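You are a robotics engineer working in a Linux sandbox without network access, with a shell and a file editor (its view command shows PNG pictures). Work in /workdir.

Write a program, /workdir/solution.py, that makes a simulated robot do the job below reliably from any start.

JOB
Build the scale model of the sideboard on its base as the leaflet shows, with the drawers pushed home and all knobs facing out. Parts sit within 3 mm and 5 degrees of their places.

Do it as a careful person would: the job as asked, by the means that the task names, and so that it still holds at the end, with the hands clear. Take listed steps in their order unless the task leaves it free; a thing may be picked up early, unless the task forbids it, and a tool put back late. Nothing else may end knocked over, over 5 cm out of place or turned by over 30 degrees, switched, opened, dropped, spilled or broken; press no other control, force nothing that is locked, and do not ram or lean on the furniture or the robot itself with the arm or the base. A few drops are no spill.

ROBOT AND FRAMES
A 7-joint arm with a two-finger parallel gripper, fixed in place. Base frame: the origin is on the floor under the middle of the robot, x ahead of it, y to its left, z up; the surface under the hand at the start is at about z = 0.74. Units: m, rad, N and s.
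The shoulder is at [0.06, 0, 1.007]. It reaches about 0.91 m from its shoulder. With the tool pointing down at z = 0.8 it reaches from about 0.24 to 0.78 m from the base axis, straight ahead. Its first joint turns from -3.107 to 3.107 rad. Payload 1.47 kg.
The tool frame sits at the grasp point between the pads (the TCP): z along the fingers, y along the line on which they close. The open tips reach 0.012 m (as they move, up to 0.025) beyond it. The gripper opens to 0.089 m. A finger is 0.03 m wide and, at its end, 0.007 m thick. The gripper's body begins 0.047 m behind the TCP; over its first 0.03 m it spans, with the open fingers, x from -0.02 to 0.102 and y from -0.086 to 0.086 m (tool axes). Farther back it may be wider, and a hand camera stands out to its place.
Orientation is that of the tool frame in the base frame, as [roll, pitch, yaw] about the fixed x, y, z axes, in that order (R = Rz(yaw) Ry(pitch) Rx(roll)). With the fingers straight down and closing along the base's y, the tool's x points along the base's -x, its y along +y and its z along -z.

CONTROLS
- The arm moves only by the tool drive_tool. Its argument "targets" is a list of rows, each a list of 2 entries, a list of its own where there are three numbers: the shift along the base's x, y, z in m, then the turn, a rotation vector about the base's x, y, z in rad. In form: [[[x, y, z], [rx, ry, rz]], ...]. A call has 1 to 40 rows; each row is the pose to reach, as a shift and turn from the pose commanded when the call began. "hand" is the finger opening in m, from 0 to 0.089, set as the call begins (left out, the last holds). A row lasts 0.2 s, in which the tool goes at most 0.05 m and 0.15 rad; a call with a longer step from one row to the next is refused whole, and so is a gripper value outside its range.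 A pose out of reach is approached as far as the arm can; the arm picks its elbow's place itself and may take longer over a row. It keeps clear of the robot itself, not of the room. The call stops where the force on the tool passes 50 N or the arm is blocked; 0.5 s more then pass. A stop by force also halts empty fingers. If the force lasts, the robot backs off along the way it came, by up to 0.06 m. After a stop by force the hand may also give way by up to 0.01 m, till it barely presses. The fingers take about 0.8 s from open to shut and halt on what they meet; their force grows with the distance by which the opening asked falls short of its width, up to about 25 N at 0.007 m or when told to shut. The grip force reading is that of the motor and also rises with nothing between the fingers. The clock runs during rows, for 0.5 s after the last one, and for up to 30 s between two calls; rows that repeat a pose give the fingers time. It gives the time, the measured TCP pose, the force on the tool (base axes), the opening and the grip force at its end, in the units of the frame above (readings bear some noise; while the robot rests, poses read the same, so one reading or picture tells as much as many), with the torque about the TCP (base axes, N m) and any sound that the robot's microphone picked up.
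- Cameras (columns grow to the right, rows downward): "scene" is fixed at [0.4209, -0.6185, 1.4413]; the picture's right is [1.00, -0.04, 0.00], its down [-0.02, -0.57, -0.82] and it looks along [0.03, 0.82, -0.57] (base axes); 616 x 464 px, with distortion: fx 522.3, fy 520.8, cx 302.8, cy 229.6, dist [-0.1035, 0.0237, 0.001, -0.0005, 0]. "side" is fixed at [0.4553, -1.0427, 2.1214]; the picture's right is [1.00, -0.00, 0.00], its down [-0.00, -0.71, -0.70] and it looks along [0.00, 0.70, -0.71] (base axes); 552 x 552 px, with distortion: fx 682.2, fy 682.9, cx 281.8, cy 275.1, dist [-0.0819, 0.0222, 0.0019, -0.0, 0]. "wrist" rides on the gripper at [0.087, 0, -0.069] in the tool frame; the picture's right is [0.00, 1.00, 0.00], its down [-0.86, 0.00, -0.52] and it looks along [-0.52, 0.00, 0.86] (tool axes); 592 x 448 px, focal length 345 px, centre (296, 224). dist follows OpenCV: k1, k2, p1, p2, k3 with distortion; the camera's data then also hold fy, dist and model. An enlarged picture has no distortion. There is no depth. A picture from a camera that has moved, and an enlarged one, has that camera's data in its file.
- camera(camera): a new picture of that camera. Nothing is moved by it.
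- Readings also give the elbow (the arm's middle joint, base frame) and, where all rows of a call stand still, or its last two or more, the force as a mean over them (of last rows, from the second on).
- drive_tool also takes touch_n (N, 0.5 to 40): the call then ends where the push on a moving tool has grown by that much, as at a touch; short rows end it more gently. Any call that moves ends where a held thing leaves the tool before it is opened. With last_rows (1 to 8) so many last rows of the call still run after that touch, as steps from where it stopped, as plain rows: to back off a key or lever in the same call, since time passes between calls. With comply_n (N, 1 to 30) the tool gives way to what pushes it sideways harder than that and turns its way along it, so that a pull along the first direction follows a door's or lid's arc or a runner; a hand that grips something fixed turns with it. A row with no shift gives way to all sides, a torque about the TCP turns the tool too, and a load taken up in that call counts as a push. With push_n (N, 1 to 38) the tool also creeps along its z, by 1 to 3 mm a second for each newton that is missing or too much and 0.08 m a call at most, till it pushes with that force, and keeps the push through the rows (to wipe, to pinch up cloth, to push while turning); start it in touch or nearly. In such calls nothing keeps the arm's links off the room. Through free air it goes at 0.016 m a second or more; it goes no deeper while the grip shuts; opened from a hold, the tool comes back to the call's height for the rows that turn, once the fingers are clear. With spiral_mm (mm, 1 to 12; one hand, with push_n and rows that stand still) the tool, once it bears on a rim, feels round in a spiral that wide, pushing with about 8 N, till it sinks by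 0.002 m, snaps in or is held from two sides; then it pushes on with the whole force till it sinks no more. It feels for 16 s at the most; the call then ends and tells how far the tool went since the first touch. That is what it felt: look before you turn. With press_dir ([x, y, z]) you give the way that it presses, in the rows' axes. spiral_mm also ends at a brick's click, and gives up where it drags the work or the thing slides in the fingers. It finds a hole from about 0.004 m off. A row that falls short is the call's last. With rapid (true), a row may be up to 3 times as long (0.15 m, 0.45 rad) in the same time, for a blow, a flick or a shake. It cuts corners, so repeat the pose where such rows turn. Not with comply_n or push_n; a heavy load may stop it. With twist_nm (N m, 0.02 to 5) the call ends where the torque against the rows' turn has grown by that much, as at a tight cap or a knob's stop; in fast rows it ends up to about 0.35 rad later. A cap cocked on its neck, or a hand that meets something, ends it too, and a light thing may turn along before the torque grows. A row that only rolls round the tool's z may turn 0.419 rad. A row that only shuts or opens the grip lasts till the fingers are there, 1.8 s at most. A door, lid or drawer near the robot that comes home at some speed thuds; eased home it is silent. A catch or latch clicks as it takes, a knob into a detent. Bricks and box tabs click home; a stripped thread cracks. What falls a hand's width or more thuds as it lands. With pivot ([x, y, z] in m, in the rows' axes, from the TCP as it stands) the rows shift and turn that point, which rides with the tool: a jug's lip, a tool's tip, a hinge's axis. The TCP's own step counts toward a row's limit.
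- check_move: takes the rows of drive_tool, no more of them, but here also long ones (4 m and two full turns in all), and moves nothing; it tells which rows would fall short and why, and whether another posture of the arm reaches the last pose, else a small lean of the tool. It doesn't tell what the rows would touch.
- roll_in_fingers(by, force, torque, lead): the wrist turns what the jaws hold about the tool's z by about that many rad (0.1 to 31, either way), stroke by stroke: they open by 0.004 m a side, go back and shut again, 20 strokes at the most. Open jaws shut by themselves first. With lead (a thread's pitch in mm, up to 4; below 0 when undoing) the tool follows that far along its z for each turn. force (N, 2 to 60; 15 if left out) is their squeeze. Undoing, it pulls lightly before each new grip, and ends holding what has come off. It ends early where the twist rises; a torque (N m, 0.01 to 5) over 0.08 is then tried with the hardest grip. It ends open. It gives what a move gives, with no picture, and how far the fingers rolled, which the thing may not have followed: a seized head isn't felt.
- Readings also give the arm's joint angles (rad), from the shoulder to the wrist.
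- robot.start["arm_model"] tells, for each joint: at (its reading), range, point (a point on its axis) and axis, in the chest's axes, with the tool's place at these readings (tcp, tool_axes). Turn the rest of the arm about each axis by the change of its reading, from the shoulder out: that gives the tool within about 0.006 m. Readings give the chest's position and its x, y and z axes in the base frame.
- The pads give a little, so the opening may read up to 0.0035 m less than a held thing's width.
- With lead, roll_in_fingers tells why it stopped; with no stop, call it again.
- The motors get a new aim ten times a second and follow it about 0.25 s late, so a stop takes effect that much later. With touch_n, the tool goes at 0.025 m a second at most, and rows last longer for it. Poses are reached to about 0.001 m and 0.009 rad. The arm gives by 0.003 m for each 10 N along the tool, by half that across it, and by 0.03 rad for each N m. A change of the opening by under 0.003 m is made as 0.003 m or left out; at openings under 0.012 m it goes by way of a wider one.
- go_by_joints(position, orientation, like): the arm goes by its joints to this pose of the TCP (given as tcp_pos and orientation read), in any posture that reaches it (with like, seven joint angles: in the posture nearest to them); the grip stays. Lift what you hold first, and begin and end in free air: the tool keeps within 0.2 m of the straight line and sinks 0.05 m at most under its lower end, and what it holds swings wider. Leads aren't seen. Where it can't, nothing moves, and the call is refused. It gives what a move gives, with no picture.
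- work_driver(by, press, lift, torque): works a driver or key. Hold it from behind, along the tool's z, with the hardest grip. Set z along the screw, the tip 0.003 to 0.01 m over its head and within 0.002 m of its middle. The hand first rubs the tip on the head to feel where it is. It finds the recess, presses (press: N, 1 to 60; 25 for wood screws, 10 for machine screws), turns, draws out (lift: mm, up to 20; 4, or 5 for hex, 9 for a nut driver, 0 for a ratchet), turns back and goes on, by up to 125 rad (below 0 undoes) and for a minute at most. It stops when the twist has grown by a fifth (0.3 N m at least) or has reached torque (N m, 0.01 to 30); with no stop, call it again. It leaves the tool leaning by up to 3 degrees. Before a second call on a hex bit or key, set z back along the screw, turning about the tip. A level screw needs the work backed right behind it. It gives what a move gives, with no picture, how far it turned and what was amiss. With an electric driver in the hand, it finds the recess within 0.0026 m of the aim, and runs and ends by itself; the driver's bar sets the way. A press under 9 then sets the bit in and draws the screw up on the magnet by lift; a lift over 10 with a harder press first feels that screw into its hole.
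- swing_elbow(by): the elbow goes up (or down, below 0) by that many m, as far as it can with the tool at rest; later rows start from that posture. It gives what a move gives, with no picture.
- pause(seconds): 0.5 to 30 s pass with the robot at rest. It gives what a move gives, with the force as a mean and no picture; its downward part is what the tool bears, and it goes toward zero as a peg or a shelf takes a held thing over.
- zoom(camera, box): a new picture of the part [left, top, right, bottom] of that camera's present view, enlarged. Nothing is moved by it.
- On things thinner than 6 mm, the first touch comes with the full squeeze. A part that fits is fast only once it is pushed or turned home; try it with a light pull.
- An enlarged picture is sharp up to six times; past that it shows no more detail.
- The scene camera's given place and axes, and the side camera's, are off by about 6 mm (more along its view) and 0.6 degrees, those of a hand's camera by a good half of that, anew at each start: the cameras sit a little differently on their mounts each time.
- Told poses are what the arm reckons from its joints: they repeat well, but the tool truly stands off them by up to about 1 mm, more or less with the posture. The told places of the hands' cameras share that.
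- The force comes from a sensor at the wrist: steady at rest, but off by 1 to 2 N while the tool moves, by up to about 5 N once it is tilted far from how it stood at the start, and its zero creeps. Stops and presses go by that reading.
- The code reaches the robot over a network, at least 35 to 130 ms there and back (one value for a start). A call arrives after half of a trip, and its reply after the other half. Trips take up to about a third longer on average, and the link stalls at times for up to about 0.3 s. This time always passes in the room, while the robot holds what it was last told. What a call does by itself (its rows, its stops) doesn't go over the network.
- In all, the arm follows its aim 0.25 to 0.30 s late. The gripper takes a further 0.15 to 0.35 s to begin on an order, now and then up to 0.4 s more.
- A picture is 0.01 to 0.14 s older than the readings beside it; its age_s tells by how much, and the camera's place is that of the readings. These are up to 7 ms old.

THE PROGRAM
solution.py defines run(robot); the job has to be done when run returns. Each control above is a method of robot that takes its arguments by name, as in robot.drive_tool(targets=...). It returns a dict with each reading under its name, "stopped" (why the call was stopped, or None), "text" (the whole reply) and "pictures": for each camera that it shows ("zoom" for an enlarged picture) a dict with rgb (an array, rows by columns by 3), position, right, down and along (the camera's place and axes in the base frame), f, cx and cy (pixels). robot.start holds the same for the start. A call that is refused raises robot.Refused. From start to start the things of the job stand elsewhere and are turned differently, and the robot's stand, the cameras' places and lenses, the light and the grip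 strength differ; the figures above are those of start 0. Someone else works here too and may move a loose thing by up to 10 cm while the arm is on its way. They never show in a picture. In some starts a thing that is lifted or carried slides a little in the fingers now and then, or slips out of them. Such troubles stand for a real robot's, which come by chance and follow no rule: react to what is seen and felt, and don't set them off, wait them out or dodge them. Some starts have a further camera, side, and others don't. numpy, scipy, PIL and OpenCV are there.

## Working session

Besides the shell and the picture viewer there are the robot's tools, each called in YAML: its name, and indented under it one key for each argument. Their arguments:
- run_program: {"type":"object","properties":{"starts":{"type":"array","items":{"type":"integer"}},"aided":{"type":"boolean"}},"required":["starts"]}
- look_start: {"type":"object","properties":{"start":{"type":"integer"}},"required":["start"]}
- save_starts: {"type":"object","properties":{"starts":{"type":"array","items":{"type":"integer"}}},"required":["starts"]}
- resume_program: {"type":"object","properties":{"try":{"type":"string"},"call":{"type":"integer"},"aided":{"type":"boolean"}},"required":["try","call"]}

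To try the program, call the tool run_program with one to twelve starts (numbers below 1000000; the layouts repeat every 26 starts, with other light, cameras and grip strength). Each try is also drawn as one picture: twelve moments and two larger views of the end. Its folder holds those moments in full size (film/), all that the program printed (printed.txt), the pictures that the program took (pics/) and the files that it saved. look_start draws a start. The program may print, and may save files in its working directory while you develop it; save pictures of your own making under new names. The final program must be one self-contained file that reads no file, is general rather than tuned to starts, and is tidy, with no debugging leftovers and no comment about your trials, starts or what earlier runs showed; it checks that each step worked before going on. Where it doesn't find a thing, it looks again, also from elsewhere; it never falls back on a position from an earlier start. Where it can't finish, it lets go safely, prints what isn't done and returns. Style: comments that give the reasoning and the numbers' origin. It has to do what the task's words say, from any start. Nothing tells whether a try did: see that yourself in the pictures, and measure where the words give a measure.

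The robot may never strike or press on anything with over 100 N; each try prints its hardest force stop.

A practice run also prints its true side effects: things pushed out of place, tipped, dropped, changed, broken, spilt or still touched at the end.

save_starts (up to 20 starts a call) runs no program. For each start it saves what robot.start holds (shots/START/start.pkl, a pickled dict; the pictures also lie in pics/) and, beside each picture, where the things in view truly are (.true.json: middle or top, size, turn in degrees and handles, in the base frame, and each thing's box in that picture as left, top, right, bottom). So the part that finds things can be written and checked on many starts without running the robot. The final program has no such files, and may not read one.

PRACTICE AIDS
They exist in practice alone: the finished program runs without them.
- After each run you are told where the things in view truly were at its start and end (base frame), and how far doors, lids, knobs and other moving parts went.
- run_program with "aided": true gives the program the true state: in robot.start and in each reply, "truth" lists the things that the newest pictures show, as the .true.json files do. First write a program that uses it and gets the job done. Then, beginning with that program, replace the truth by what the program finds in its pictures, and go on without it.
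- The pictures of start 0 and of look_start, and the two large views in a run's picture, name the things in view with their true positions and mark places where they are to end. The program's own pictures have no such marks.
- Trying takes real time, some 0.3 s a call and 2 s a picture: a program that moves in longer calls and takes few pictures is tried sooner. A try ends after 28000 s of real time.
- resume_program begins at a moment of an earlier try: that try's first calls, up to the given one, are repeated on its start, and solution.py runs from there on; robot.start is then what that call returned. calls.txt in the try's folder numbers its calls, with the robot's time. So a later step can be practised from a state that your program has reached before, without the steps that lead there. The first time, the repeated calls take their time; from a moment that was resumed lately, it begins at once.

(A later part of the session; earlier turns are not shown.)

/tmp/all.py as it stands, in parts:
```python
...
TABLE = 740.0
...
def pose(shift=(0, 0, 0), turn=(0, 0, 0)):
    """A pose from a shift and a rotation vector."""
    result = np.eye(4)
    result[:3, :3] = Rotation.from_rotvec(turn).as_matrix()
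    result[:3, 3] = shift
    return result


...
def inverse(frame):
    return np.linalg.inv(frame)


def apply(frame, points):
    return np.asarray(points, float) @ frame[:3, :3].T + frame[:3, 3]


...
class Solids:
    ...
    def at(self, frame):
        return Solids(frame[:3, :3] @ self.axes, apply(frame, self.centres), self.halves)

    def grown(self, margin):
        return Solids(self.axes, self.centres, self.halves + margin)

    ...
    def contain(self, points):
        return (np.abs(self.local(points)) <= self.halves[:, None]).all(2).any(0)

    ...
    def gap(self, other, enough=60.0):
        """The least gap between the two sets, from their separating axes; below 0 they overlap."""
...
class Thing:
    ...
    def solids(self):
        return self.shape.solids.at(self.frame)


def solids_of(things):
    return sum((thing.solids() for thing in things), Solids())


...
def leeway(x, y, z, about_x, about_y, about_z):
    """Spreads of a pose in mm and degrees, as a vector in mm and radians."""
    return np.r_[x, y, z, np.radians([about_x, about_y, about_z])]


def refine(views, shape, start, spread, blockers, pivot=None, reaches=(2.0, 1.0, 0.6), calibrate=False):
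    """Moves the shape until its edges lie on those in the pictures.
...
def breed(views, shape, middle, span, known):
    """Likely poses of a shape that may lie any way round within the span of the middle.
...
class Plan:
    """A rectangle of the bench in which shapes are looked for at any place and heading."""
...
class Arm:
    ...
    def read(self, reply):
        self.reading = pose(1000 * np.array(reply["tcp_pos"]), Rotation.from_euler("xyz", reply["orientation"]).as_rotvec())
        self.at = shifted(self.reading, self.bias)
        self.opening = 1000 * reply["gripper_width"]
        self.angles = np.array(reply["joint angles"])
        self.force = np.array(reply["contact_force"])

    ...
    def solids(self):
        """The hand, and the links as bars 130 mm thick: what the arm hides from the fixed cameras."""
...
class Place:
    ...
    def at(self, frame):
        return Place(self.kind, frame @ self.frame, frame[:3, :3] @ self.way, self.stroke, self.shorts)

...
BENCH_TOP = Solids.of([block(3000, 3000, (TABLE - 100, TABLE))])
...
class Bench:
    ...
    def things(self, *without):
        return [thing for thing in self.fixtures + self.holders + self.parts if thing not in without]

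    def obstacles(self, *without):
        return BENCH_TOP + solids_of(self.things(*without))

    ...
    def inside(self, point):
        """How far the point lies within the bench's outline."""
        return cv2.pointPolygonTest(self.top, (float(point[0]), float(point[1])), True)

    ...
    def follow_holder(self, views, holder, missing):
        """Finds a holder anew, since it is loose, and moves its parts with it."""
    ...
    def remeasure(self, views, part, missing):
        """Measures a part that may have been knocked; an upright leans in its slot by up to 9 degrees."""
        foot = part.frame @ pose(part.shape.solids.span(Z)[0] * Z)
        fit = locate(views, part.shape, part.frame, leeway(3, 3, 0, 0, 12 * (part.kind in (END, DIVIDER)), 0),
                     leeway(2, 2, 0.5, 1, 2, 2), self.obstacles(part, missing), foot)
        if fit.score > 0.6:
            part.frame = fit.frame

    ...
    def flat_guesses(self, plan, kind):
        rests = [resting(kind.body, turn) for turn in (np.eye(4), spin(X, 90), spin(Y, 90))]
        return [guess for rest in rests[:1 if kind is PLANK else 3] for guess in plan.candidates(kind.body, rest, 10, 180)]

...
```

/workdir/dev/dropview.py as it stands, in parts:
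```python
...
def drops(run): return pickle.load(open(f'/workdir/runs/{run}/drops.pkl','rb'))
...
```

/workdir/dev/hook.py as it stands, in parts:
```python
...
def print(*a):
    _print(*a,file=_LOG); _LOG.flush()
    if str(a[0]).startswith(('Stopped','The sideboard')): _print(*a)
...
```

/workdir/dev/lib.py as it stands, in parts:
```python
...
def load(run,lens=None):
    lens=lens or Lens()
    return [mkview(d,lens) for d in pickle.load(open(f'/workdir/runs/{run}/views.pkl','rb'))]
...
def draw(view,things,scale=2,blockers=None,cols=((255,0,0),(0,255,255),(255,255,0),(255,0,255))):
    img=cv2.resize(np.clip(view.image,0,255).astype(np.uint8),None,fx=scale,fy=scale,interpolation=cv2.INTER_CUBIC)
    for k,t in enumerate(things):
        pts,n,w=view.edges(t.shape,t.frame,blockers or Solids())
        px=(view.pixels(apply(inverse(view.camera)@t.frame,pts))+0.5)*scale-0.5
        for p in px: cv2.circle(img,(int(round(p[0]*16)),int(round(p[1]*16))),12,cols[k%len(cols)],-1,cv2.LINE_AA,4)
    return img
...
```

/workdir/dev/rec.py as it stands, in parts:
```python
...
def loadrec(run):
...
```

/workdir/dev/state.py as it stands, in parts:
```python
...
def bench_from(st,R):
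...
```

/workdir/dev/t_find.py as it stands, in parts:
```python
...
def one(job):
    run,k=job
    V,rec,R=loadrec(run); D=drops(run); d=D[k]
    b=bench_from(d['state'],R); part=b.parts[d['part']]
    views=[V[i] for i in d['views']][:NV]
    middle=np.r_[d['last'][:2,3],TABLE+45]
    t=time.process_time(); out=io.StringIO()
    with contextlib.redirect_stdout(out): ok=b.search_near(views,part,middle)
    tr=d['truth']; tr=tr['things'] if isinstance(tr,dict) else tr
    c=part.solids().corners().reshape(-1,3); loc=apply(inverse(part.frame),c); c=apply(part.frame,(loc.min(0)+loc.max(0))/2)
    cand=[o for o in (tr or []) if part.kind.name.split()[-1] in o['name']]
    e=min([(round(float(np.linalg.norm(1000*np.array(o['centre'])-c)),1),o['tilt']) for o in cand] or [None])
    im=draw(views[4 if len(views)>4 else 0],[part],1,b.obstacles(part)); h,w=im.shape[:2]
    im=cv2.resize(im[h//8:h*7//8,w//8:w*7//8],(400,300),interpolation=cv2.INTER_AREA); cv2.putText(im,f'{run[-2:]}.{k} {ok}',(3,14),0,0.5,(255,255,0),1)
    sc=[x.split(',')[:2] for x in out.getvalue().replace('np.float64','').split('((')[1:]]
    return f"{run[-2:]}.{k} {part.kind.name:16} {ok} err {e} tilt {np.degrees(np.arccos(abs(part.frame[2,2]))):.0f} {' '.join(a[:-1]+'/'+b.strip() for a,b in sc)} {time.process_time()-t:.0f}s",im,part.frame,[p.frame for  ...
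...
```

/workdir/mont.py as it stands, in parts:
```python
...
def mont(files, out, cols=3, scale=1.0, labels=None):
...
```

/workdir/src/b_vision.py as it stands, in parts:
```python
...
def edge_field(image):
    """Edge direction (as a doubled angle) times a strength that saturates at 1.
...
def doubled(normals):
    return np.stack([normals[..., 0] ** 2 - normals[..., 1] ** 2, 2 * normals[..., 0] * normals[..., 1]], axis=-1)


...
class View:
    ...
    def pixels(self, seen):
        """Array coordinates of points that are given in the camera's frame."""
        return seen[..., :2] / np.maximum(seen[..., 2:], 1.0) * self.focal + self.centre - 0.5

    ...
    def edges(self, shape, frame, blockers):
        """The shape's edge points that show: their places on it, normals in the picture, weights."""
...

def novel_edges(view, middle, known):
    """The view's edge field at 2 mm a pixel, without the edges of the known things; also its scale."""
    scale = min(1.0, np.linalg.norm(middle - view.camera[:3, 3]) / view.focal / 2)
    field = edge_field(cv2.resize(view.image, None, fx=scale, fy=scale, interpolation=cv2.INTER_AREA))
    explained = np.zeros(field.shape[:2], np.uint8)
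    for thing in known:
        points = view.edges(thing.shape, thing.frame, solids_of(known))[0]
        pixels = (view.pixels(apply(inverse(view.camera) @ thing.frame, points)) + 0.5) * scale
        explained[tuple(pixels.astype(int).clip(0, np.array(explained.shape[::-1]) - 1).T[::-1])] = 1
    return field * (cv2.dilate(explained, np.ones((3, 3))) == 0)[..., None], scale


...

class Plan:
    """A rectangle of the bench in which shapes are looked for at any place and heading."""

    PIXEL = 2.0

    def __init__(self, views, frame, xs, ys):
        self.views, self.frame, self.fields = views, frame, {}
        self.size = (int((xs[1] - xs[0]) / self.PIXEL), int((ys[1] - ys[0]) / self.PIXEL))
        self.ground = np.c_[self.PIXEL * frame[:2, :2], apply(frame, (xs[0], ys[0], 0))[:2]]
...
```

View /workdir/v/a.png

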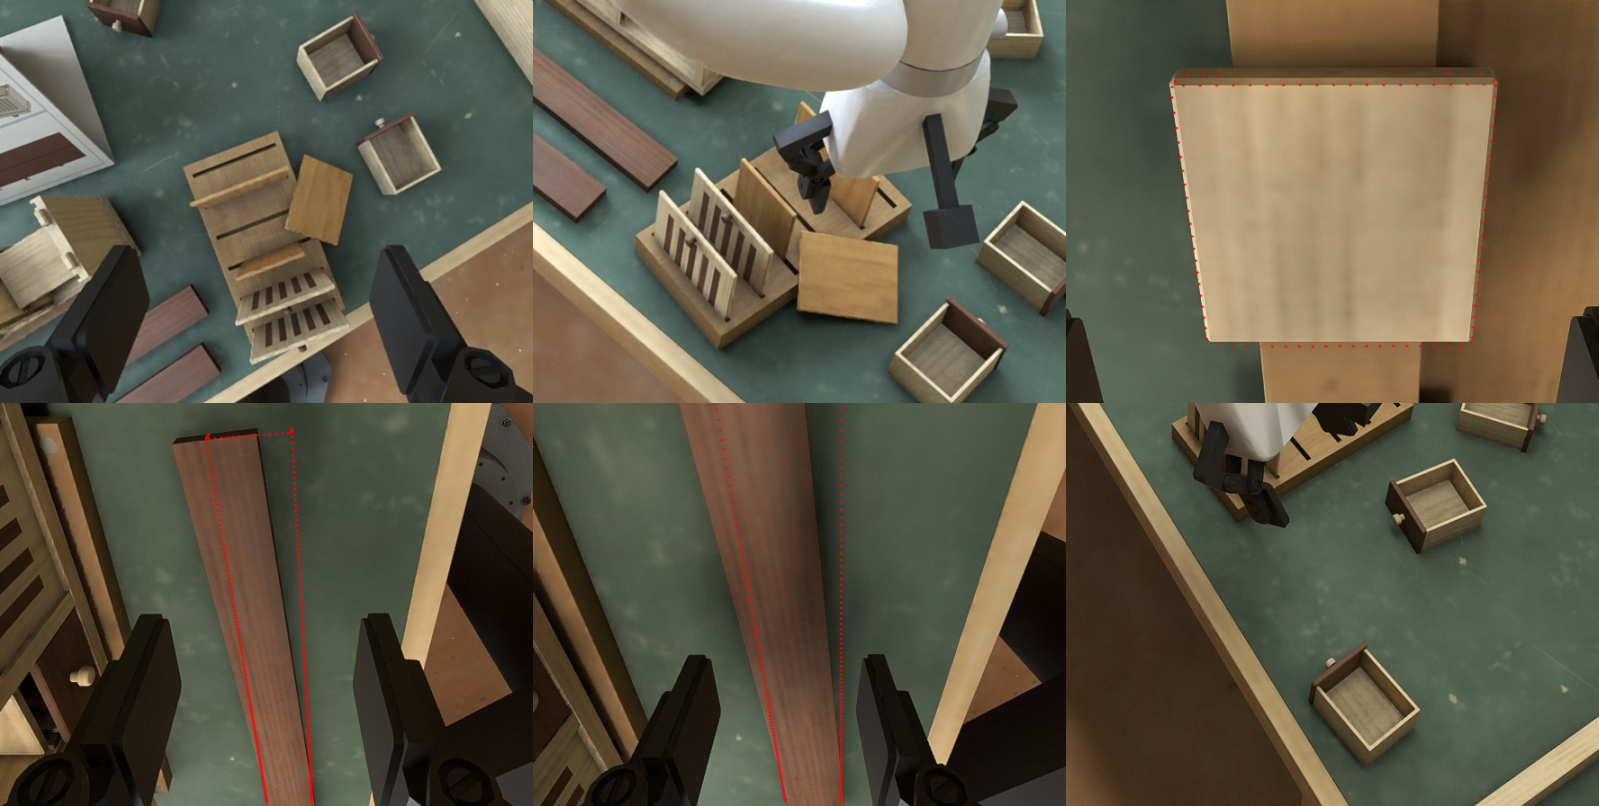

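```bash
cd /workdir && python3 - <<'E'
from dev.dropview import *
ims=[]
for run in ('014_start26','014_start28','014_start29','014_start31'):
    V,rec,R=loadrec(run)
    for k,d in enumerate(drops(run)[:2]):
        tr=d['truth']; tr=tr['things'] if isinstance(tr,dict) else tr
        if run[-2:]=='26' and k==0: print(tr[0])
        print(run[-2:],k,d['state']['parts'][d['part']][0],ps(d['last']),[(np.round(1000*np.array(o['centre'])).astype(int).tolist(),o['tilt']) for o in tr if ('end' in o['name'] or 'divider' in o['name']) and o['tilt']>3.5])
        im=V[d['views'][4]].image.astype(np.uint8)
        h,w=im.shape[:2]; im=cv2.resize(im[h//8:h*7//8,w//8:w*7//8],(400,300),interpolation=cv2.INTER_AREA)
        cv2.putText(im,f"{run[-2:]}.{k}",(3,14),0,0.45,(255,255,0),1,cv2.LINE_AA); ims.append(im)
mont(ims,'v/a.png',4,1.0)
E
```

```text
{'name': 'model end', 'centre': [-0.001, 0.512, 0.8], 'size': [0.014, 0.08, 0.104], 'yaw': -50.0, 'tilt': 3, 'foot_top_z': [0.748, 0.852]}
26 0 DIVIDER (88.8 403.2 871.9 | 4.3 3.1 133.9) [([69, 422, 807], 31), ([54, 447, 799], 8)]
26 1 DIVIDER (-27.8 551.2 919.2 | -1.6 -0.5 132.7) [([69, 422, 807], 31), ([54, 447, 799], 8)]
28 0 END (68.3 485.0 931.5 | -0.3 -2.6 -36.5) [([85, 472, 804], 23), ([112, 452, 800], 8)]
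28 1 END (146.5 427.1 894.3 | 0.5 -3.3 143.1) [([85, 473, 803], 22), ([132, 436, 803], 18)]
29 0 END (367.7 274.7 904.4 | 7.0 -0.9 -96.4) [([385, 293, 811], 32), ([365, 320, 800], 8)]
29 1 END (367.1 170.7 946.6 | 2.8 0.3 93.0) [([385, 293, 811], 31), ([365, 320, 800], 8), ([367, 172, 800], 8)]
31 0 END (341.6 420.6 952.6 | -3.4 -4.5 -77.2) [([347, 413, 807], 17)]
31 1 END (365.3 329.1 880.4 | 0.3 -4.0 92.9) [([347, 413, 807], 17), ([358, 388, 800], 8), ([361, 359, 807], 38)]
```

View /workdir/v/a.png

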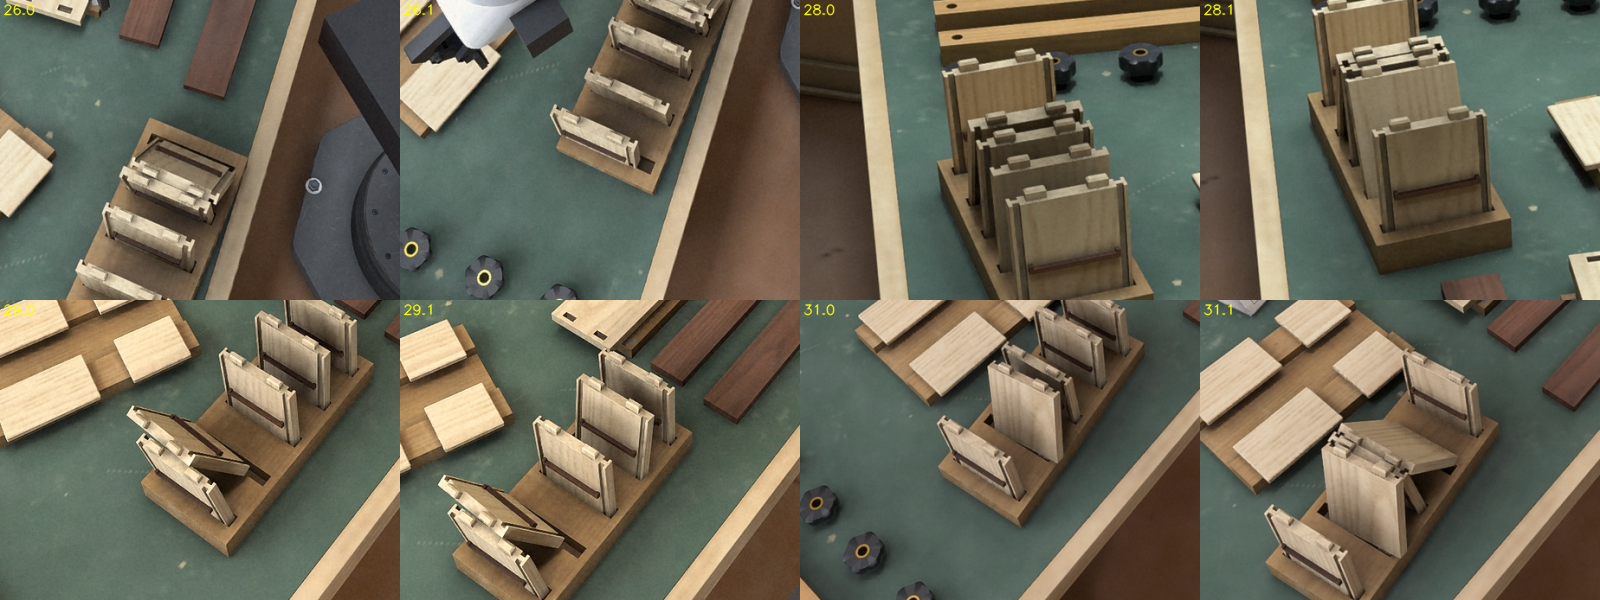

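```bash
cd /workdir && cat > dev/t14.py <<'E'
from dev.state import *
from dev.dropview import drops
run,k=sys.argv[1],int(sys.argv[2])
V,rec,R=loadrec(run); d=drops(run)[k]
b=bench_from(d['state'],R); part=b.parts[d['part']]
views=[V[i] for i in d['views']]
middle=np.r_[d['last'][:2,3],TABLE+45]
print('was',ps(part.frame))
f=refine(views,part.shape,part.frame,leeway(4,4,4,6,6,6),b.obstacles(part),reaches=(6,3,2,1,0.6)); print('refit',ps(f.frame),f.score,f.shown)
for h in b.holders:
    if np.linalg.norm(h.frame[:3,3]-middle)<200:
        f0=h.frame; b.follow_holder(views,h,part); print('holder',ps(inverse(f0)@h.frame))
for o in b.parts:
    if o is not part and np.linalg.norm(o.frame[:3,3]-middle)<100:
        f0=o.frame; b.remeasure(views,o,part); print('re',o.kind.name,ps(inverse(f0)@o.frame))
g=breed(views,part.kind.body,middle,(110,110,45),b.things(part))
for x in g:
    f=refine(views,part.kind.body,x,leeway(4,4,4,6,6,6),b.obstacles(part),reaches=(5,2,1)); print(ps(x),ps(f.frame),round(f.score,2),round(f.shown))
ims=[draw(v,b.parts,1,b.obstacles()) for v in views]
mont([cv2.resize(i,(592,448)) for i in ims],'v/a.png',3,0.9)
E
export OMP_NUM_THREADS=1 OPENBLAS_NUM_THREADS=1; python3 -m dev.t14 014_start29 0;
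```

```text
was (364.9 271.5 799.7 | -0.2 -2.6 -88.4)
refit (364.0 272.9 799.6 | -0.1 2.3 -88.0) 0.20682968395099413 695.1485643953266
holder (0.0 -0.0 0.0 | 0.0 -0.0 0.0)
re divider (-5.6 0.2 -0.4 | 0.0 -8.8 0.3)
re divider (0.1 0.0 -0.0 | 0.0 -0.1 -0.0)
(255.4 139.2 782.5 | -64.8 38.4 0.6) (255.1 138.7 782.6 | -66.0 38.0 -0.1) 0.19 362
(236.8 137.8 749.4 | -112.8 -22.3 -177.9) (237.1 138.6 748.7 | -112.4 -19.7 -179.7) 0.17 275
(241.6 148.4 754.7 | 64.4 -19.9 -179.9) (240.7 148.2 753.6 | 67.0 -18.7 -177.6) 0.14 290
(235.1 153.2 740.8 | -114.4 -21.3 -179.3) (233.8 151.8 740.9 | -113.1 -20.9 -180.0) 0.19 260
(239.4 117.8 744.7 | 70.8 -20.7 179.1) (237.5 119.5 743.5 | 73.6 -22.9 176.0) 0.18 239
(224.6 159.7 771.4 | 76.7 -3.8 178.9) (224.5 158.9 768.6 | 77.7 -2.0 179.0) 0.15 297
```

View /workdir/v/a.png

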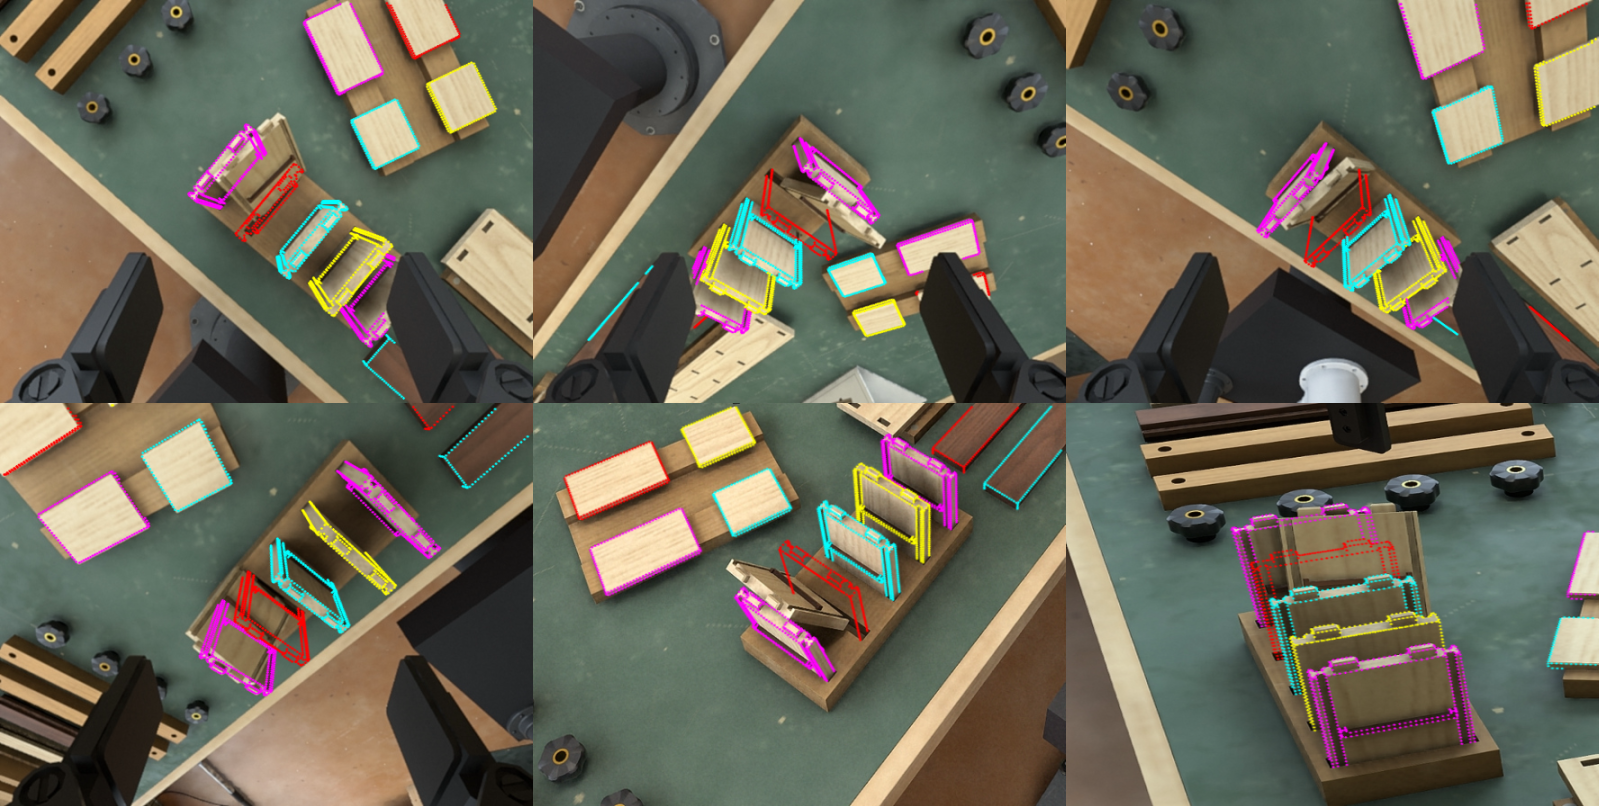

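```bash
cd /workdir && python3 - <<'E'
s=open('src/b_vision.py').read()
a=s.index('def novel_edges'); b=s.index('class Plan:')
s=s[:a]+'''class Strays:
    """The edges in a set of views that none of the known things accounts for."""

    def __init__(self, views, middle, known):
        self.views, self.fields, self.scales, blockers = views, [], [], solids_of(known)
        for view in views:
            # At 1.5 mm a pixel, a board's two faces still have an edge each.
            scale = min(1.0, np.linalg.norm(middle - view.camera[:3, 3]) / view.focal / 1.5)
            field = edge_field(cv2.resize(view.image, None, fx=scale, fy=scale, interpolation=cv2.INTER_AREA))
            explained = np.zeros(field.shape[:2], np.uint8)
            for thing in known:
                points = view.edges(thing.shape, thing.frame, blockers)[0]
                for pixel in (view.pixels(apply(inverse(view.camera) @ thing.frame, points)) + 0.5) * scale:
                    cv2.circle(explained, pixel.astype(int).tolist(), 2, 1, -1)
            self.fields.append(field * (explained == 0)[..., None])
            self.scales.append(scale)

    def sample(self, points, blur):
        """For each view: its camera's axes, the points as it sees them, and the edge field there."""
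        for view, field, scale in zip(self.views, self.fields, self.scales):
            seen = apply(inverse(view.camera), points)
            where = ((view.pixels(seen) + 0.5) * scale - 0.5).astype(np.float32)
            yield view.camera[:3, :3], seen, cv2.remap(cv2.GaussianBlur(field, (0, 0), blur), where, None, cv2.INTER_LINEAR)

    def lines(self, points, count):
        """Those of the points that most surely lie on an edge, and its direction at each.

        An edge in a picture puts the true one in a plane through the camera. On a true edge the
        planes of all views share one direction.
        """
        spread = 0.0
        for axes, seen, value in self.sample(points, 0.5):
            angle = np.arctan2(value[..., 1], value[..., 0]) / 2
            normals = np.dstack([np.cos(angle), np.sin(angle)])
            planes = np.dstack([normals, -(normals * seen[..., :2]).sum(2) / seen[..., 2]]) @ axes.T
            spread = spread + np.einsum("mn,mni,mnj->mnij", np.linalg.norm(value, axis=2) / (planes ** 2).sum(2), planes, planes)
        spread, points = spread.reshape(-1, 3, 3), points.reshape(-1, 3)
        strong = np.argsort(-np.trace(spread, axis1=1, axis2=2))[:10 * count]
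        sizes, directions = np.linalg.eigh(spread[strong])
        best = np.argsort(sizes @ (10, -2, -1))[:count]
        return points[strong[best]], directions[best, :, 0]

    def support(self, shape, turns, shifts, blur):
        """How well a box lies on them at each pose. It needs edges that run two ways, in several views."""
        sample = np.linspace(0, len(shape.points) - 1, 64).astype(int)
        axes, total = turns.as_matrix().transpose(0, 2, 1), 0.0
        for camera, seen, value in self.sample(shape.points[sample] @ axes + shifts[:, None], blur):
            ahead = shape.tangents[sample] @ axes @ camera
            along = ahead[..., :2] - seen[..., :2] * ahead[..., 2:] / seen[..., 2:]
            total = total - (value * doubled(along)).sum(2) / ((along ** 2).sum(2) + 0.05)
        ways = np.sqrt(np.maximum(total, 0) ** 2 @ shape.tangents[sample])
        return ways.sum(1) ** 2 - (ways ** 2).sum(1)

    def poses(self, shape, low, high, allowed):
        """Likely poses of a box that lies any way round between the corners low and high.

        Each first guess has one of its edges on a found line. The better ones climb by small changes.
        """
        random = np.random.default_rng(0)
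        points, directions = self.lines(random.uniform(low, high, (800, 1000, 3)), 3000)
        line, edge = random.integers(len(points), size=60000), random.integers(len(shape.points), size=60000)
        between = np.cross(shape.tangents[edge], directions[line])
        between *= (np.arccos((shape.tangents[edge] * directions[line]).sum(1)) / np.linalg.norm(between, axis=1))[:, None]
        turns = Rotation.from_rotvec(directions[line] * random.uniform(0, 2 * np.pi, (len(line), 1))) * Rotation.from_rotvec(between)
        shifts = points[line] - turns.apply(shape.points[edge])
        for keep, brood, blur, step in ((1500, 1, 2.0, 0), (300, 20, 1.6, 5), (100, 60, 1.2, 4), (40, 100, 0.8, 3), (40, 100, 0.6, 1.5)):
            parents = np.repeat(np.arange(len(shifts)), brood)
            # Steps come in all sizes, and the first child of each parent is its copy.
            size = step * random.uniform(size=(len(parents), 1)) * (np.arange(len(parents)) % brood > 0)[:, None]
            turns = turns[parents] * Rotation.from_rotvec(size * random.normal(0, 0.025, (len(parents), 3)))
            shifts = shifts[parents] + size * random.normal(size=(len(parents), 3))
            scores = np.concatenate([self.support(shape, turns[k:k + 6000], shifts[k:k + 6000], blur)
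                                     for k in range(0, len(shifts), 6000)])
            chosen = []
            for k in (brood * np.arange(len(scores) // brood) + scores.reshape(-1, brood).argmax(1))[
                    np.argsort(-scores.reshape(-1, brood).max(1))]:
                crowd = (np.linalg.norm(shifts[chosen] - shifts[k], axis=1) < 8).sum()
                if crowd <= keep // 100 and allowed(pose(shifts[k], turns[int(k)].as_rotvec())):
                    chosen.append(k)
                    if len(chosen) == keep:
                        break
            turns, shifts = turns[chosen], shifts[chosen]
        return [pose(shift, turn) for shift, turn in zip(shifts, turns.as_rotvec())]


'''+s[b:]
open('src/b_vision.py','w').write(s)
E
cat > dev/t15.py <<'E'
from dev.state import *
from dev.dropview import drops
import multiprocessing as mp
def prep(job):
    run,k=job
    V,rec,R=loadrec(run); d=drops(run)[k]
    b=bench_from(d['state'],R); part=b.parts[d['part']]
    views=[V[i] for i in d['views']][:int(os.environ.get('NV',6))]
    middle=np.r_[d['last'][:2,3],TABLE+45]
    f=f'/tmp/prep_{run}_{k}.pkl'
    if not os.path.exists(f):
        for h in b.holders:
            if np.linalg.norm(h.frame[:3,3]-middle)<200: b.follow_holder(views,h,part)
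        for o in b.parts:
            if o is not part and not o.seated and np.linalg.norm(o.frame[:3,3]-middle)<100: b.remeasure(views,o,part)
        pickle.dump([t.frame for t in b.things()],open(f,'wb'))
    for t,F in zip(b.things(),pickle.load(open(f,'rb'))): t.frame=F
    tr=d['truth']; tr=tr['things'] if isinstance(tr,dict) else tr
    cand=[1000*np.array(o['centre']) for o in (tr or []) if part.kind.name.split()[-1] in o['name']]
    if run[:3]=='017': cand=[np.array({'017_start7':(796,-295.5,760.5),'017_start10':(623,69,761)}[run])]
    return b,part,views,middle,cand
def one(job):
    b,part,views,middle,cand=prep(job)
    t=time.process_time()
    solid=BENCH_TOP+solids_of(p for p in b.parts if p is not part and not p.seated)
    S=Strays(views,middle,b.things(part))
    body=part.kind.body
    g=S.poses(body,middle-(140,140,45),middle+(140,140,65),lambda F:b.inside(F[:3,3])>0 and body.solids.at(F).gap(solid,0)>-6)
    dt=time.process_time()-t
    out=[]
    for x in g[:5]:
        f=refine(views,body,x,leeway(4,4,4,6,6,6),b.obstacles(part),reaches=(5,2,1))
        sup=S.support(body,Rotation.from_matrix([x[:3,:3]]),x[None,:3,3],0.6)[0]
        out.append('e%.0f s%.0f %.2f/%d'%(min([np.linalg.norm(c-f.frame[:3,3]) for c in cand] or [-1]),sup,f.score,f.shown))
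    return f"{job[0][-2:]}.{job[1]} {part.kind.name:16} {dt:.0f}s "+' | '.join(out)
def jobs():
    J=[]
    for a in sys.argv[1:]:
        if ':' in a: J+=[(a.split(':')[0],int(k)) for k in a.split(':')[1].split(',')]
        else: J+=[(a,k) for k in range(len(drops(a)))]
    return J
if __name__=='__main__':
    cv2.setNumThreads(1)
    with mp.Pool(2) as p:
        for r in p.imap(one,jobs(),1): print(r,flush=True)
E
export OMP_NUM_THREADS=1 OPENBLAS_NUM_THREADS=1; python3 -c "
from dev.dropview import *
for r in ('017_start7','017_start10'): print([(d['state']['parts'][d['part']][0]) for d in drops(r)][:6])"; time python3 -m dev.t15 014_start26 014_start28 014_start29 014_start31 017_start7:1 017_start10:0
```

```text
['NARROW_SHELF', 'DRAWER', 'DRAWER', 'DRAWER', 'PLANK', 'PLANK']
['NARROW_BOARD', 'NARROW_BOARD', 'NARROW_BOARD', 'NARROW_BOARD', 'NARROW_BOARD', 'NARROW_BOARD']
26.0 divider          9s e89 s371 0.26/305 | e2 s339 0.88/389 | e171 s322 0.35/298 | e91 s284 0.31/298 | e86 s270 0.30/273
26.1 divider          8s e2 s327 0.85/342 | e198 s308 0.45/167 | e181 s251 0.34/322 | e180 s236 0.29/283 | e172 s233 0.22/339
26.2 narrow backboard 8s e169 s218 0.43/111 | e161 s212 0.45/93 | e155 s211 0.45/121 | e158 s207 0.32/184 | e167 s194 0.50/119
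26.3 door             8s e-1 s567 0.91/277 | e-1 s416 0.81/228 | e-1 s371 0.50/295 | e-1 s348 0.58/297 | e-1 s320 0.62/277
26.4 wide shelf       7s e2 s1103 0.87/309 | e2 s883 0.84/309 | e24 s597 0.45/326 | e29 s563 0.48/293 | e14 s522 0.38/348
26.5 narrow shelf     8s e1 s1196 0.86/295 | e7 s778 0.54/258 | e2 s672 0.69/295 | e27 s531 0.43/283 | e17 s473 0.35/329
26.6 drawer           9s e6 s1446 0.74/318 | e5 s886 0.61/327 | e15 s865 0.38/366 | e25 s805 0.32/393 | e15 s763 0.42/295
26.7 drawer           8s e5 s1215 0.83/318 | e14 s661 0.54/298 | e21 s651 0.38/463 | e19 s643 0.42/350 | e34 s629 0.38/407
28.0 end              10s e3 s253 0.87/324 | e101 s209 0.27/216 | e3 s209 0.87/327 | e85 s203 0.43/78 | e97 s195 0.16/333
28.1 end              9s e3 s253 0.77/307 | e1 s251 0.88/320 | e129 s226 0.38/180 | e138 s223 0.39/226 | e139 s210 0.20/380
28.2 wide backboard   8s e1 s1215 0.89/258 | e9 s624 0.45/291 | e152 s470 0.42/168 | e155 s435 0.46/125 | e142 s426 0.31/204
28.3 wide shelf       9s e2 s981 0.91/316 | e25 s585 0.46/310 | e2 s584 0.72/327 | e27 s537 0.47/283 | e25 s467 0.39/348
28.4 narrow shelf     8s e2 s1044 0.92/271 | e9 s675 0.49/237 | e8 s633 0.55/297 | e165 s592 0.49/255 | e137 s591 0.43/283
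28.5 drawer           9s e6 s1493 0.84/307 | e15 s724 0.50/296 | e10 s614 0.33/381 | e8 s613 0.42/410 | e35 s610 0.29/397
28.6 drawer           8s e5 s891 0.74/252 | e20 s801 0.38/393 | e22 s779 0.45/403 | e29 s773 0.35/393 | e44 s771 0.34/376
29.0 end              8s e3 s404 0.77/391 | e4 s354 0.48/390 | e12 s330 0.50/399 | e13 s275 0.33/369 | e12 s272 0.56/331
29.1 end              8s e175 s327 0.42/111 | e164 s325 0.34/298 | e175 s306 0.35/140 | e183 s291 0.33/290 | e172 s277 0.35/294
29.2 door             9s e-1 s284 0.31/225 | e-1 s272 0.40/105 | e-1 s225 0.27/311 | e-1 s213 0.24/245 | e-1 s212 0.09/211
29.3 narrow backboard 7s e2 s281 0.79/255 | e161 s207 0.51/133 | e16 s189 0.65/341 | e3 s185 0.49/246 | e6 s178 0.54/246
29.4 wide shelf       8s e2 s1089 0.86/322 | e5 s620 0.62/275 | e23 s603 0.41/304 | e3 s578 0.66/349 | e47 s512 0.38/252
29.5 narrow shelf     8s e2 s1106 0.81/295 | e6 s687 0.51/274 | e12 s514 0.36/348 | e27 s482 0.44/296 | e39 s396 0.35/216
29.6 drawer           8s e7 s897 0.89/241 | e7 s685 0.55/269 | e18 s617 0.39/274 | e27 s589 0.38/336 | e42 s534 0.37/343
29.7 drawer           8s e7 s1436 0.81/301 | e7 s850 0.62/371 | e16 s728 0.36/401 | e29 s692 0.25/391 | e14 s691 0.46/301
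31.0 end              8s e1 s287 0.92/375 | e157 s209 0.42/263 | e149 s191 0.12/173 | e201 s191 0.20/320 | e9 s187 0.54/372
31.1 end              8s e243 s230 0.32/195 | e233 s213 0.34/261 | e216 s193 0.18/359 | e147 s187 0.31/253 | e226 s183 0.27/362
31.2 door             8s e-1 s308 0.90/293 | e-1 s259 0.64/274 | e-1 s252 0.20/119 | e-1 s240 0.70/285 | e-1 s238 0.21/116
31.3 wide backboard   7s e1 s390 0.84/377 | e7 s280 0.60/327 | e146 s247 0.43/171 | e142 s237 0.36/183 | e11 s235 0.37/350
31.4 narrow shelf     7s e1 s1113 0.90/291 | e116 s539 0.58/311 | e124 s476 0.81/88 | e140 s469 0.77/115 | e43 s459 0.43/221
31.5 drawer           8s e6 s1186 0.89/287 | e11 s722 0.42/381 | e11 s666 0.47/373 | e18 s657 0.36/370 | e20 s628 0.36/416
t7.1 drawer           8s e15 s986 0.43/405 | e20 s978 0.39/435 | e29 s902 0.36/400 | e11 s855 0.54/313 | e23 s806 0.36/417
10.0 narrow backboard 9s e1 s692 0.82/353 | e15 s529 0.42/338 | e15 s418 0.41/313 | e6 s413 0.34/372 | e17 s405 0.27/352
real	2m47.744s
user	5m9.511s
sys	0m11.614s
```

```bash
cd /workdir && cat > dev/t16.py <<'E'
from dev.t15 import *
ims=[]
for job in jobs():
    b,part,views,middle,cand=prep(job)
    S=Strays(views,middle,b.things(part))
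    P,D=S.lines(np.random.default_rng(0).uniform(middle-(140,140,45),middle+(140,140,65),(800,1000,3)),3000)
    for v in views:
        im=v.image.astype(np.uint8).copy()
        for p in v.pixels(apply(inverse(v.camera),P)): cv2.circle(im,p.astype(int).tolist(),0,(255,0,0),-1)
        ims.append(cv2.resize(im,(400,300),interpolation=cv2.INTER_AREA))
    g=b.flat_guesses(Plan(views,pose(middle),(-300,300),(-300,300)),part.kind)
    for x in g:
        e=min(np.linalg.norm(c-x[:3,3]) for c in cand)
        if e<25:
            f=refine(views,part.kind.body,x,leeway(4,4,4,6,6,6),b.obstacles(part),reaches=(5,2,1)); print(job,round(e),ps(x),ps(f.frame),f.score,f.shown)
mont(ims,'v/a.png',4,1.0)
E
export OMP_NUM_THREADS=1 OPENBLAS_NUM_THREADS=1; python3 -m dev.t16 014_start26:2 017_start7:1
```

```text
('014_start26', 2) 14 (657.4 145.3 784.5 | 0.0 0.0 131.5) (658.3 143.5 791.3 | 0.1 -0.7 132.8) 0.8049541535900652 151.68628779283918
('014_start26', 2) 9 (649.4 155.3 784.5 | 0.0 0.0 131.5) (648.2 155.8 791.4 | -1.2 -0.1 132.6) 0.8372712296737895 126.24715515758649
('017_start7', 1) 2 (796.8 -296.7 759.5 | 0.0 0.0 55.0) (795.6 -296.0 756.2 | 0.1 1.3 52.9) 0.8815784950706426 297.9235611952797
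```

View /workdir/v/a.png

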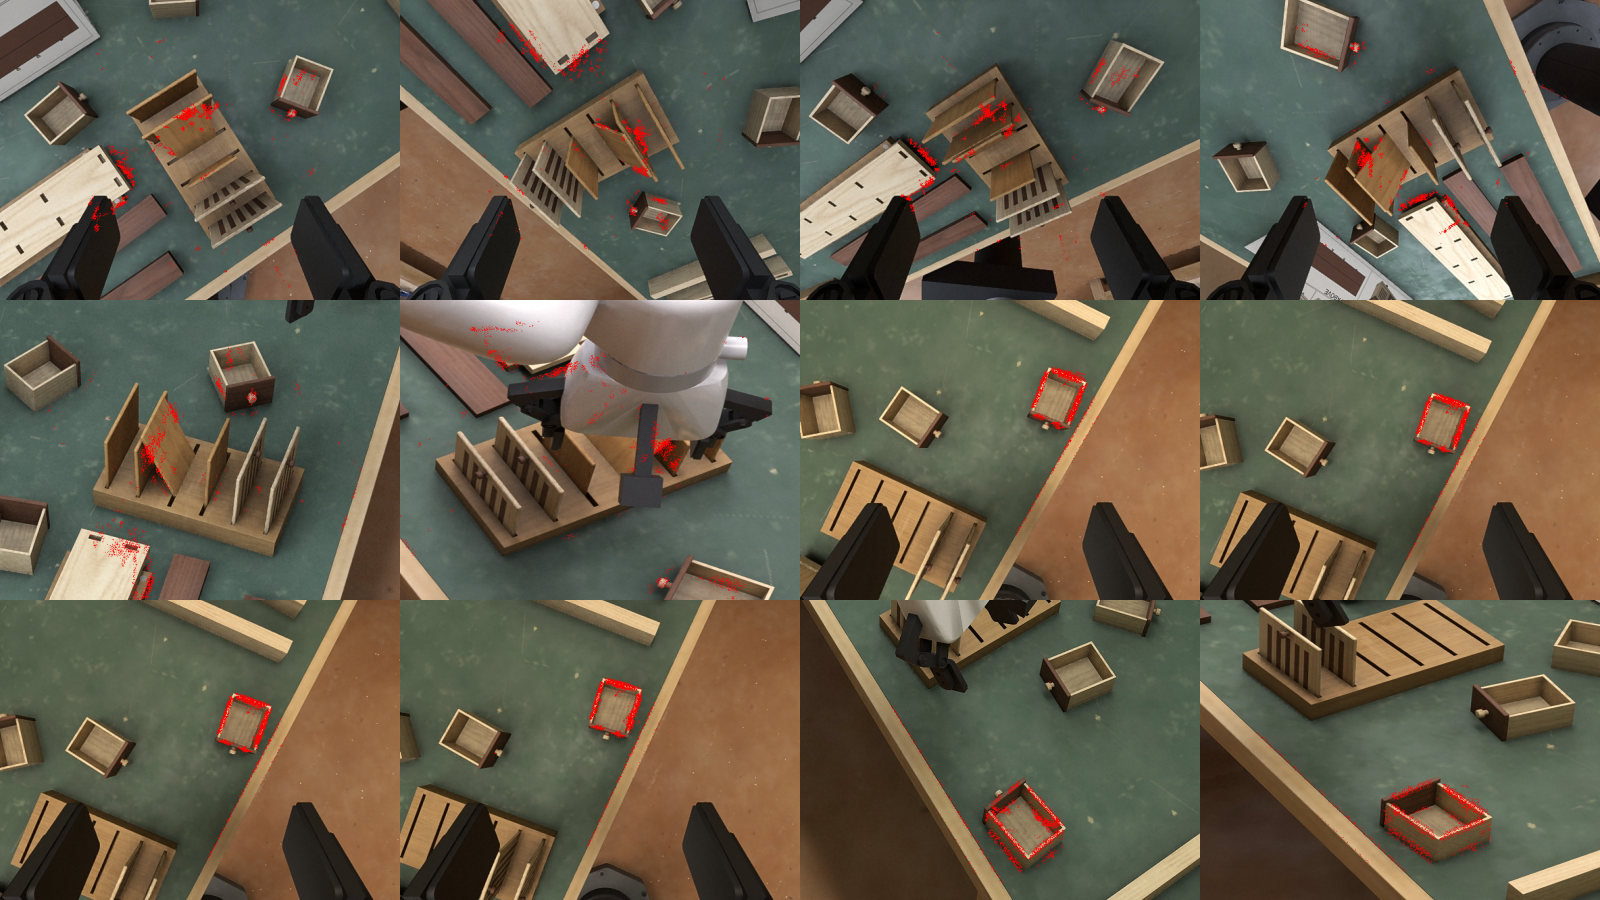

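```bash
cd /workdir && python3 - <<'E'
s=open('src/b_vision.py').read()
s=s.replace('''        self.views, self.fields, self.scales, blockers = views, [], [], solids_of(known)
''','''        self.views, self.fields, self.scales, self.known = views, [], [], solids_of(known)
''').replace("view.edges(thing.shape, thing.frame, blockers)[0]\n                for pixel","view.edges(thing.shape, thing.frame, self.known)[0]\n                for pixel")
s=s.replace('''        sizes, directions = np.linalg.eigh(spread[strong])
''','''        strong = strong[~self.known.grown(1.0).contain(points[strong])]
        sizes, directions = np.linalg.eigh(spread[strong])
''')
open('src/b_vision.py','w').write(s)
s=open('dev/t15.py').read()
s=s.replace("solid=BENCH_TOP+solids_of(p for p in b.parts if p is not part and not p.seated)","solid=b.obstacles(part,*b.holders)")
open('dev/t15.py','w').write(s)
E
export OMP_NUM_THREADS=1 OPENBLAS_NUM_THREADS=1; time python3 -m dev.t15 014_start26:0,1,2,3 014_start28:0,1,2 014_start29:0,1,3 014_start31:0,1,2,3 017_start7:1 017_start10:0
```

```text
26.0 divider          9s e87 s368 0.21/318 | e172 s329 0.36/283 | e2 s329 0.88/389 | e92 s312 0.26/351 | e181 s283 0.41/199
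26.1 divider          9s e2 s335 0.85/342 | e234 s291 0.53/191 | e199 s290 0.45/165 | e158 s234 0.25/323 | e177 s230 0.24/307
26.2 narrow backboard 10s e156 s206 0.45/150 | e169 s194 0.56/117 | e167 s185 0.44/110 | e172 s174 0.26/207 | e179 s157 0.36/170
26.3 door             8s e-1 s573 0.91/268 | e-1 s418 0.80/226 | e-1 s405 0.51/304 | e-1 s338 0.91/258 | e-1 s337 0.61/300
28.0 end              10s e180 s300 0.54/193 | e5 s249 0.43/382 | e81 s219 0.48/79 | e100 s200 0.18/278 | e93 s200 0.49/152
28.1 end              10s e1 s249 0.88/320 | e7 s246 0.62/312 | e137 s243 0.27/269 | e210 s224 0.35/192 | e139 s220 0.20/348
28.2 wide backboard   9s e1 s1147 0.89/258 | e9 s636 0.45/286 | e152 s461 0.40/183 | e14 s391 0.39/361 | e17 s377 0.36/287
29.0 end              9s e3 s413 0.80/385 | e6 s332 0.55/397 | e15 s287 0.48/382 | e14 s282 0.35/363 | e30 s274 0.46/405
29.1 end              10s e8 s277 0.58/381 | e175 s273 0.51/208 | e165 s240 0.36/353 | e128 s235 0.19/285 | e175 s234 0.35/307
29.3 narrow backboard 8s e2 s217 0.79/255 | e14 s216 0.45/341 | e3 s177 0.64/250 | e22 s173 0.38/259 | e173 s171 0.20/241
31.0 end              9s e168 s312 0.34/177 | e1 s291 0.92/375 | e8 s209 0.52/405 | e159 s207 0.41/260 | e201 s201 0.15/305
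31.1 end              9s e210 s196 0.19/357 | e219 s183 0.21/340 | e184 s182 0.21/362 | e215 s177 0.21/363 | e184 s176 0.19/372
31.2 door             9s e-1 s316 0.81/295 | e-1 s298 0.79/277 | e-1 s233 0.27/123 | e-1 s224 0.83/285 | e-1 s216 0.44/305
31.3 wide backboard   8s e1 s400 0.84/377 | e7 s233 0.52/390 | e79 s226 0.29/306 | e97 s220 0.33/290 | e84 s218 0.40/292
t7.1 drawer           9s e17 s991 0.43/386 | e16 s967 0.34/439 | e9 s959 0.44/379 | e25 s947 0.40/451 | e22 s834 0.34/400
10.0 narrow backboard 9s e1 s706 0.82/353 | e15 s517 0.37/342 | e1 s481 0.72/336 | e17 s432 0.37/296 | e11 s416 0.30/362
real	1m19.898s
user	2m28.194s
sys	0m7.349s
```

```bash
cd /workdir && sed -i 's/g=S.poses(body,middle-(140,140,45),middle+(140,140,65),/SP=int(os.environ.get("SP",140)); g=S.poses(body,middle-(SP,SP,45),middle+(SP,SP,75),/' dev/t15.py; export OMP_NUM_THREADS=1 OPENBLAS_NUM_THREADS=1; SP=70 python3 -m dev.t15 014_start26:0,1,2,3 014_start28:0,1 014_start29:0,1,3 014_start31:0,1,2,3 ; echo; NV=4 SP=70 python3 -m dev.t15 014_start26:0,1,2,3 014_start28:0,1 014_start29:0,1,3 014_start31:0,1,2,3
```

```text
26.0 divider          9s e87 s365 0.21/322 | e1 s347 0.79/396 | e98 s303 0.22/265 | e49 s279 0.39/391 | e15 s276 0.51/350
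26.1 divider          9s e2 s335 0.85/342 | e11 s232 0.56/387 | e11 s232 0.49/395 | e81 s215 0.54/95 | e7 s201 0.50/344
26.2 narrow backboard 9s e83 s140 0.32/314 | e3 s134 0.71/255 | e16 s110 0.38/302 | e113 s102 0.26/304 | e125 s95 0.24/279
26.3 door             9s e-1 s313 0.22/193 | e-1 s253 0.23/181 | e-1 s233 0.15/296 | e-1 s206 0.26/296 | e-1 s194 0.32/304
28.0 end              9s e3 s256 0.87/324 | e5 s251 0.43/381 | e12 s189 0.32/383 | e15 s174 0.32/295 | e91 s174 0.19/392
28.1 end              8s e1 s258 0.85/321 | e8 s225 0.65/373 | e14 s191 0.53/296 | e5 s171 0.49/288 | e54 s171 0.24/344
29.0 end              9s e3 s415 0.77/385 | e13 s313 0.58/340 | e7 s288 0.40/366 | e7 s277 0.56/386 | e16 s275 0.47/382
29.1 end              9s e2 s268 0.80/304 | e13 s228 0.49/363 | e31 s210 0.48/383 | e11 s210 0.45/279 | e12 s197 0.39/390
29.3 narrow backboard 8s e2 s223 0.80/255 | e15 s218 0.46/349 | e22 s173 0.35/266 | e14 s161 0.57/361 | e13 s150 0.43/254
31.0 end              8s e1 s296 0.92/375 | e10 s192 0.48/381 | e9 s191 0.50/359 | e9 s171 0.57/329 | e13 s168 0.35/329
31.1 end              8s e7 s178 0.75/311 | e17 s159 0.31/382 | e33 s155 0.30/250 | e69 s154 0.30/362 | e11 s144 0.44/312
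31.2 door             7s e-1 s329 0.90/293 | e-1 s281 0.59/274 | e-1 s230 0.81/286 | e-1 s223 0.43/305 | e-1 s206 0.48/295
31.3 wide backboard   8s e1 s396 0.84/377 | e6 s213 0.40/369 | e10 s183 0.48/393 | e9 s181 0.51/317 | e12 s165 0.52/357

26.0 divider          6s e2 s198 0.86/250 | e87 s141 0.20/211 | e32 s138 0.51/278 | e14 s135 0.50/241 | e91 s130 0.27/235
26.1 divider          6s e3 s147 0.68/264 | e55 s122 0.22/262 | e7 s109 0.57/269 | e44 s100 0.34/268 | e51 s98 0.32/279
26.2 narrow backboard 6s e87 s95 0.27/225 | e82 s89 0.34/248 | e112 s84 0.29/233 | e92 s80 0.25/226 | e77 s78 0.33/258
26.3 door             6s e-1 s122 0.25/240 | e-1 s121 0.28/206 | e-1 s116 0.25/231 | e-1 s113 0.25/236 | e-1 s113 0.29/214
28.0 end              6s e146 s151 0.28/214 | e140 s142 0.32/210 | e146 s132 0.25/212 | e164 s127 0.28/214 | e145 s127 0.21/210
28.1 end              6s e8 s124 0.53/242 | e2 s122 0.86/216 | e110 s102 0.18/265 | e103 s101 0.18/257 | e64 s96 0.28/249
29.0 end              6s e3 s192 0.69/278 | e11 s145 0.45/229 | e14 s143 0.46/273 | e26 s122 0.43/278 | e15 s120 0.37/279
29.1 end              7s e9 s132 0.53/248 | e18 s121 0.45/251 | e5 s119 0.63/191 | e2 s111 0.82/211 | e9 s110 0.37/208
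29.3 narrow backboard 6s e3 s105 0.78/172 | e16 s93 0.67/230 | e21 s84 0.48/164 | e86 s74 0.32/217 | e2 s74 0.73/172
31.0 end              6s e1 s136 0.93/252 | e7 s119 0.60/220 | e63 s104 0.30/258 | e10 s102 0.39/233 | e15 s100 0.55/279
31.1 end              6s e77 s110 0.28/234 | e102 s110 0.23/234 | e67 s106 0.30/211 | e89 s105 0.29/236 | e95 s105 0.23/248
31.2 door             5s e-1 s120 0.88/191 | e-1 s80 0.58/194 | e-1 s79 0.30/256 | e-1 s79 0.55/194 | e-1 s74 0.40/212
31.3 wide backboard   6s e1 s203 0.85/253 | e11 s131 0.40/242 | e8 s120 0.61/210 | e11 s100 0.58/238 | e106 s97 0.28/234
```

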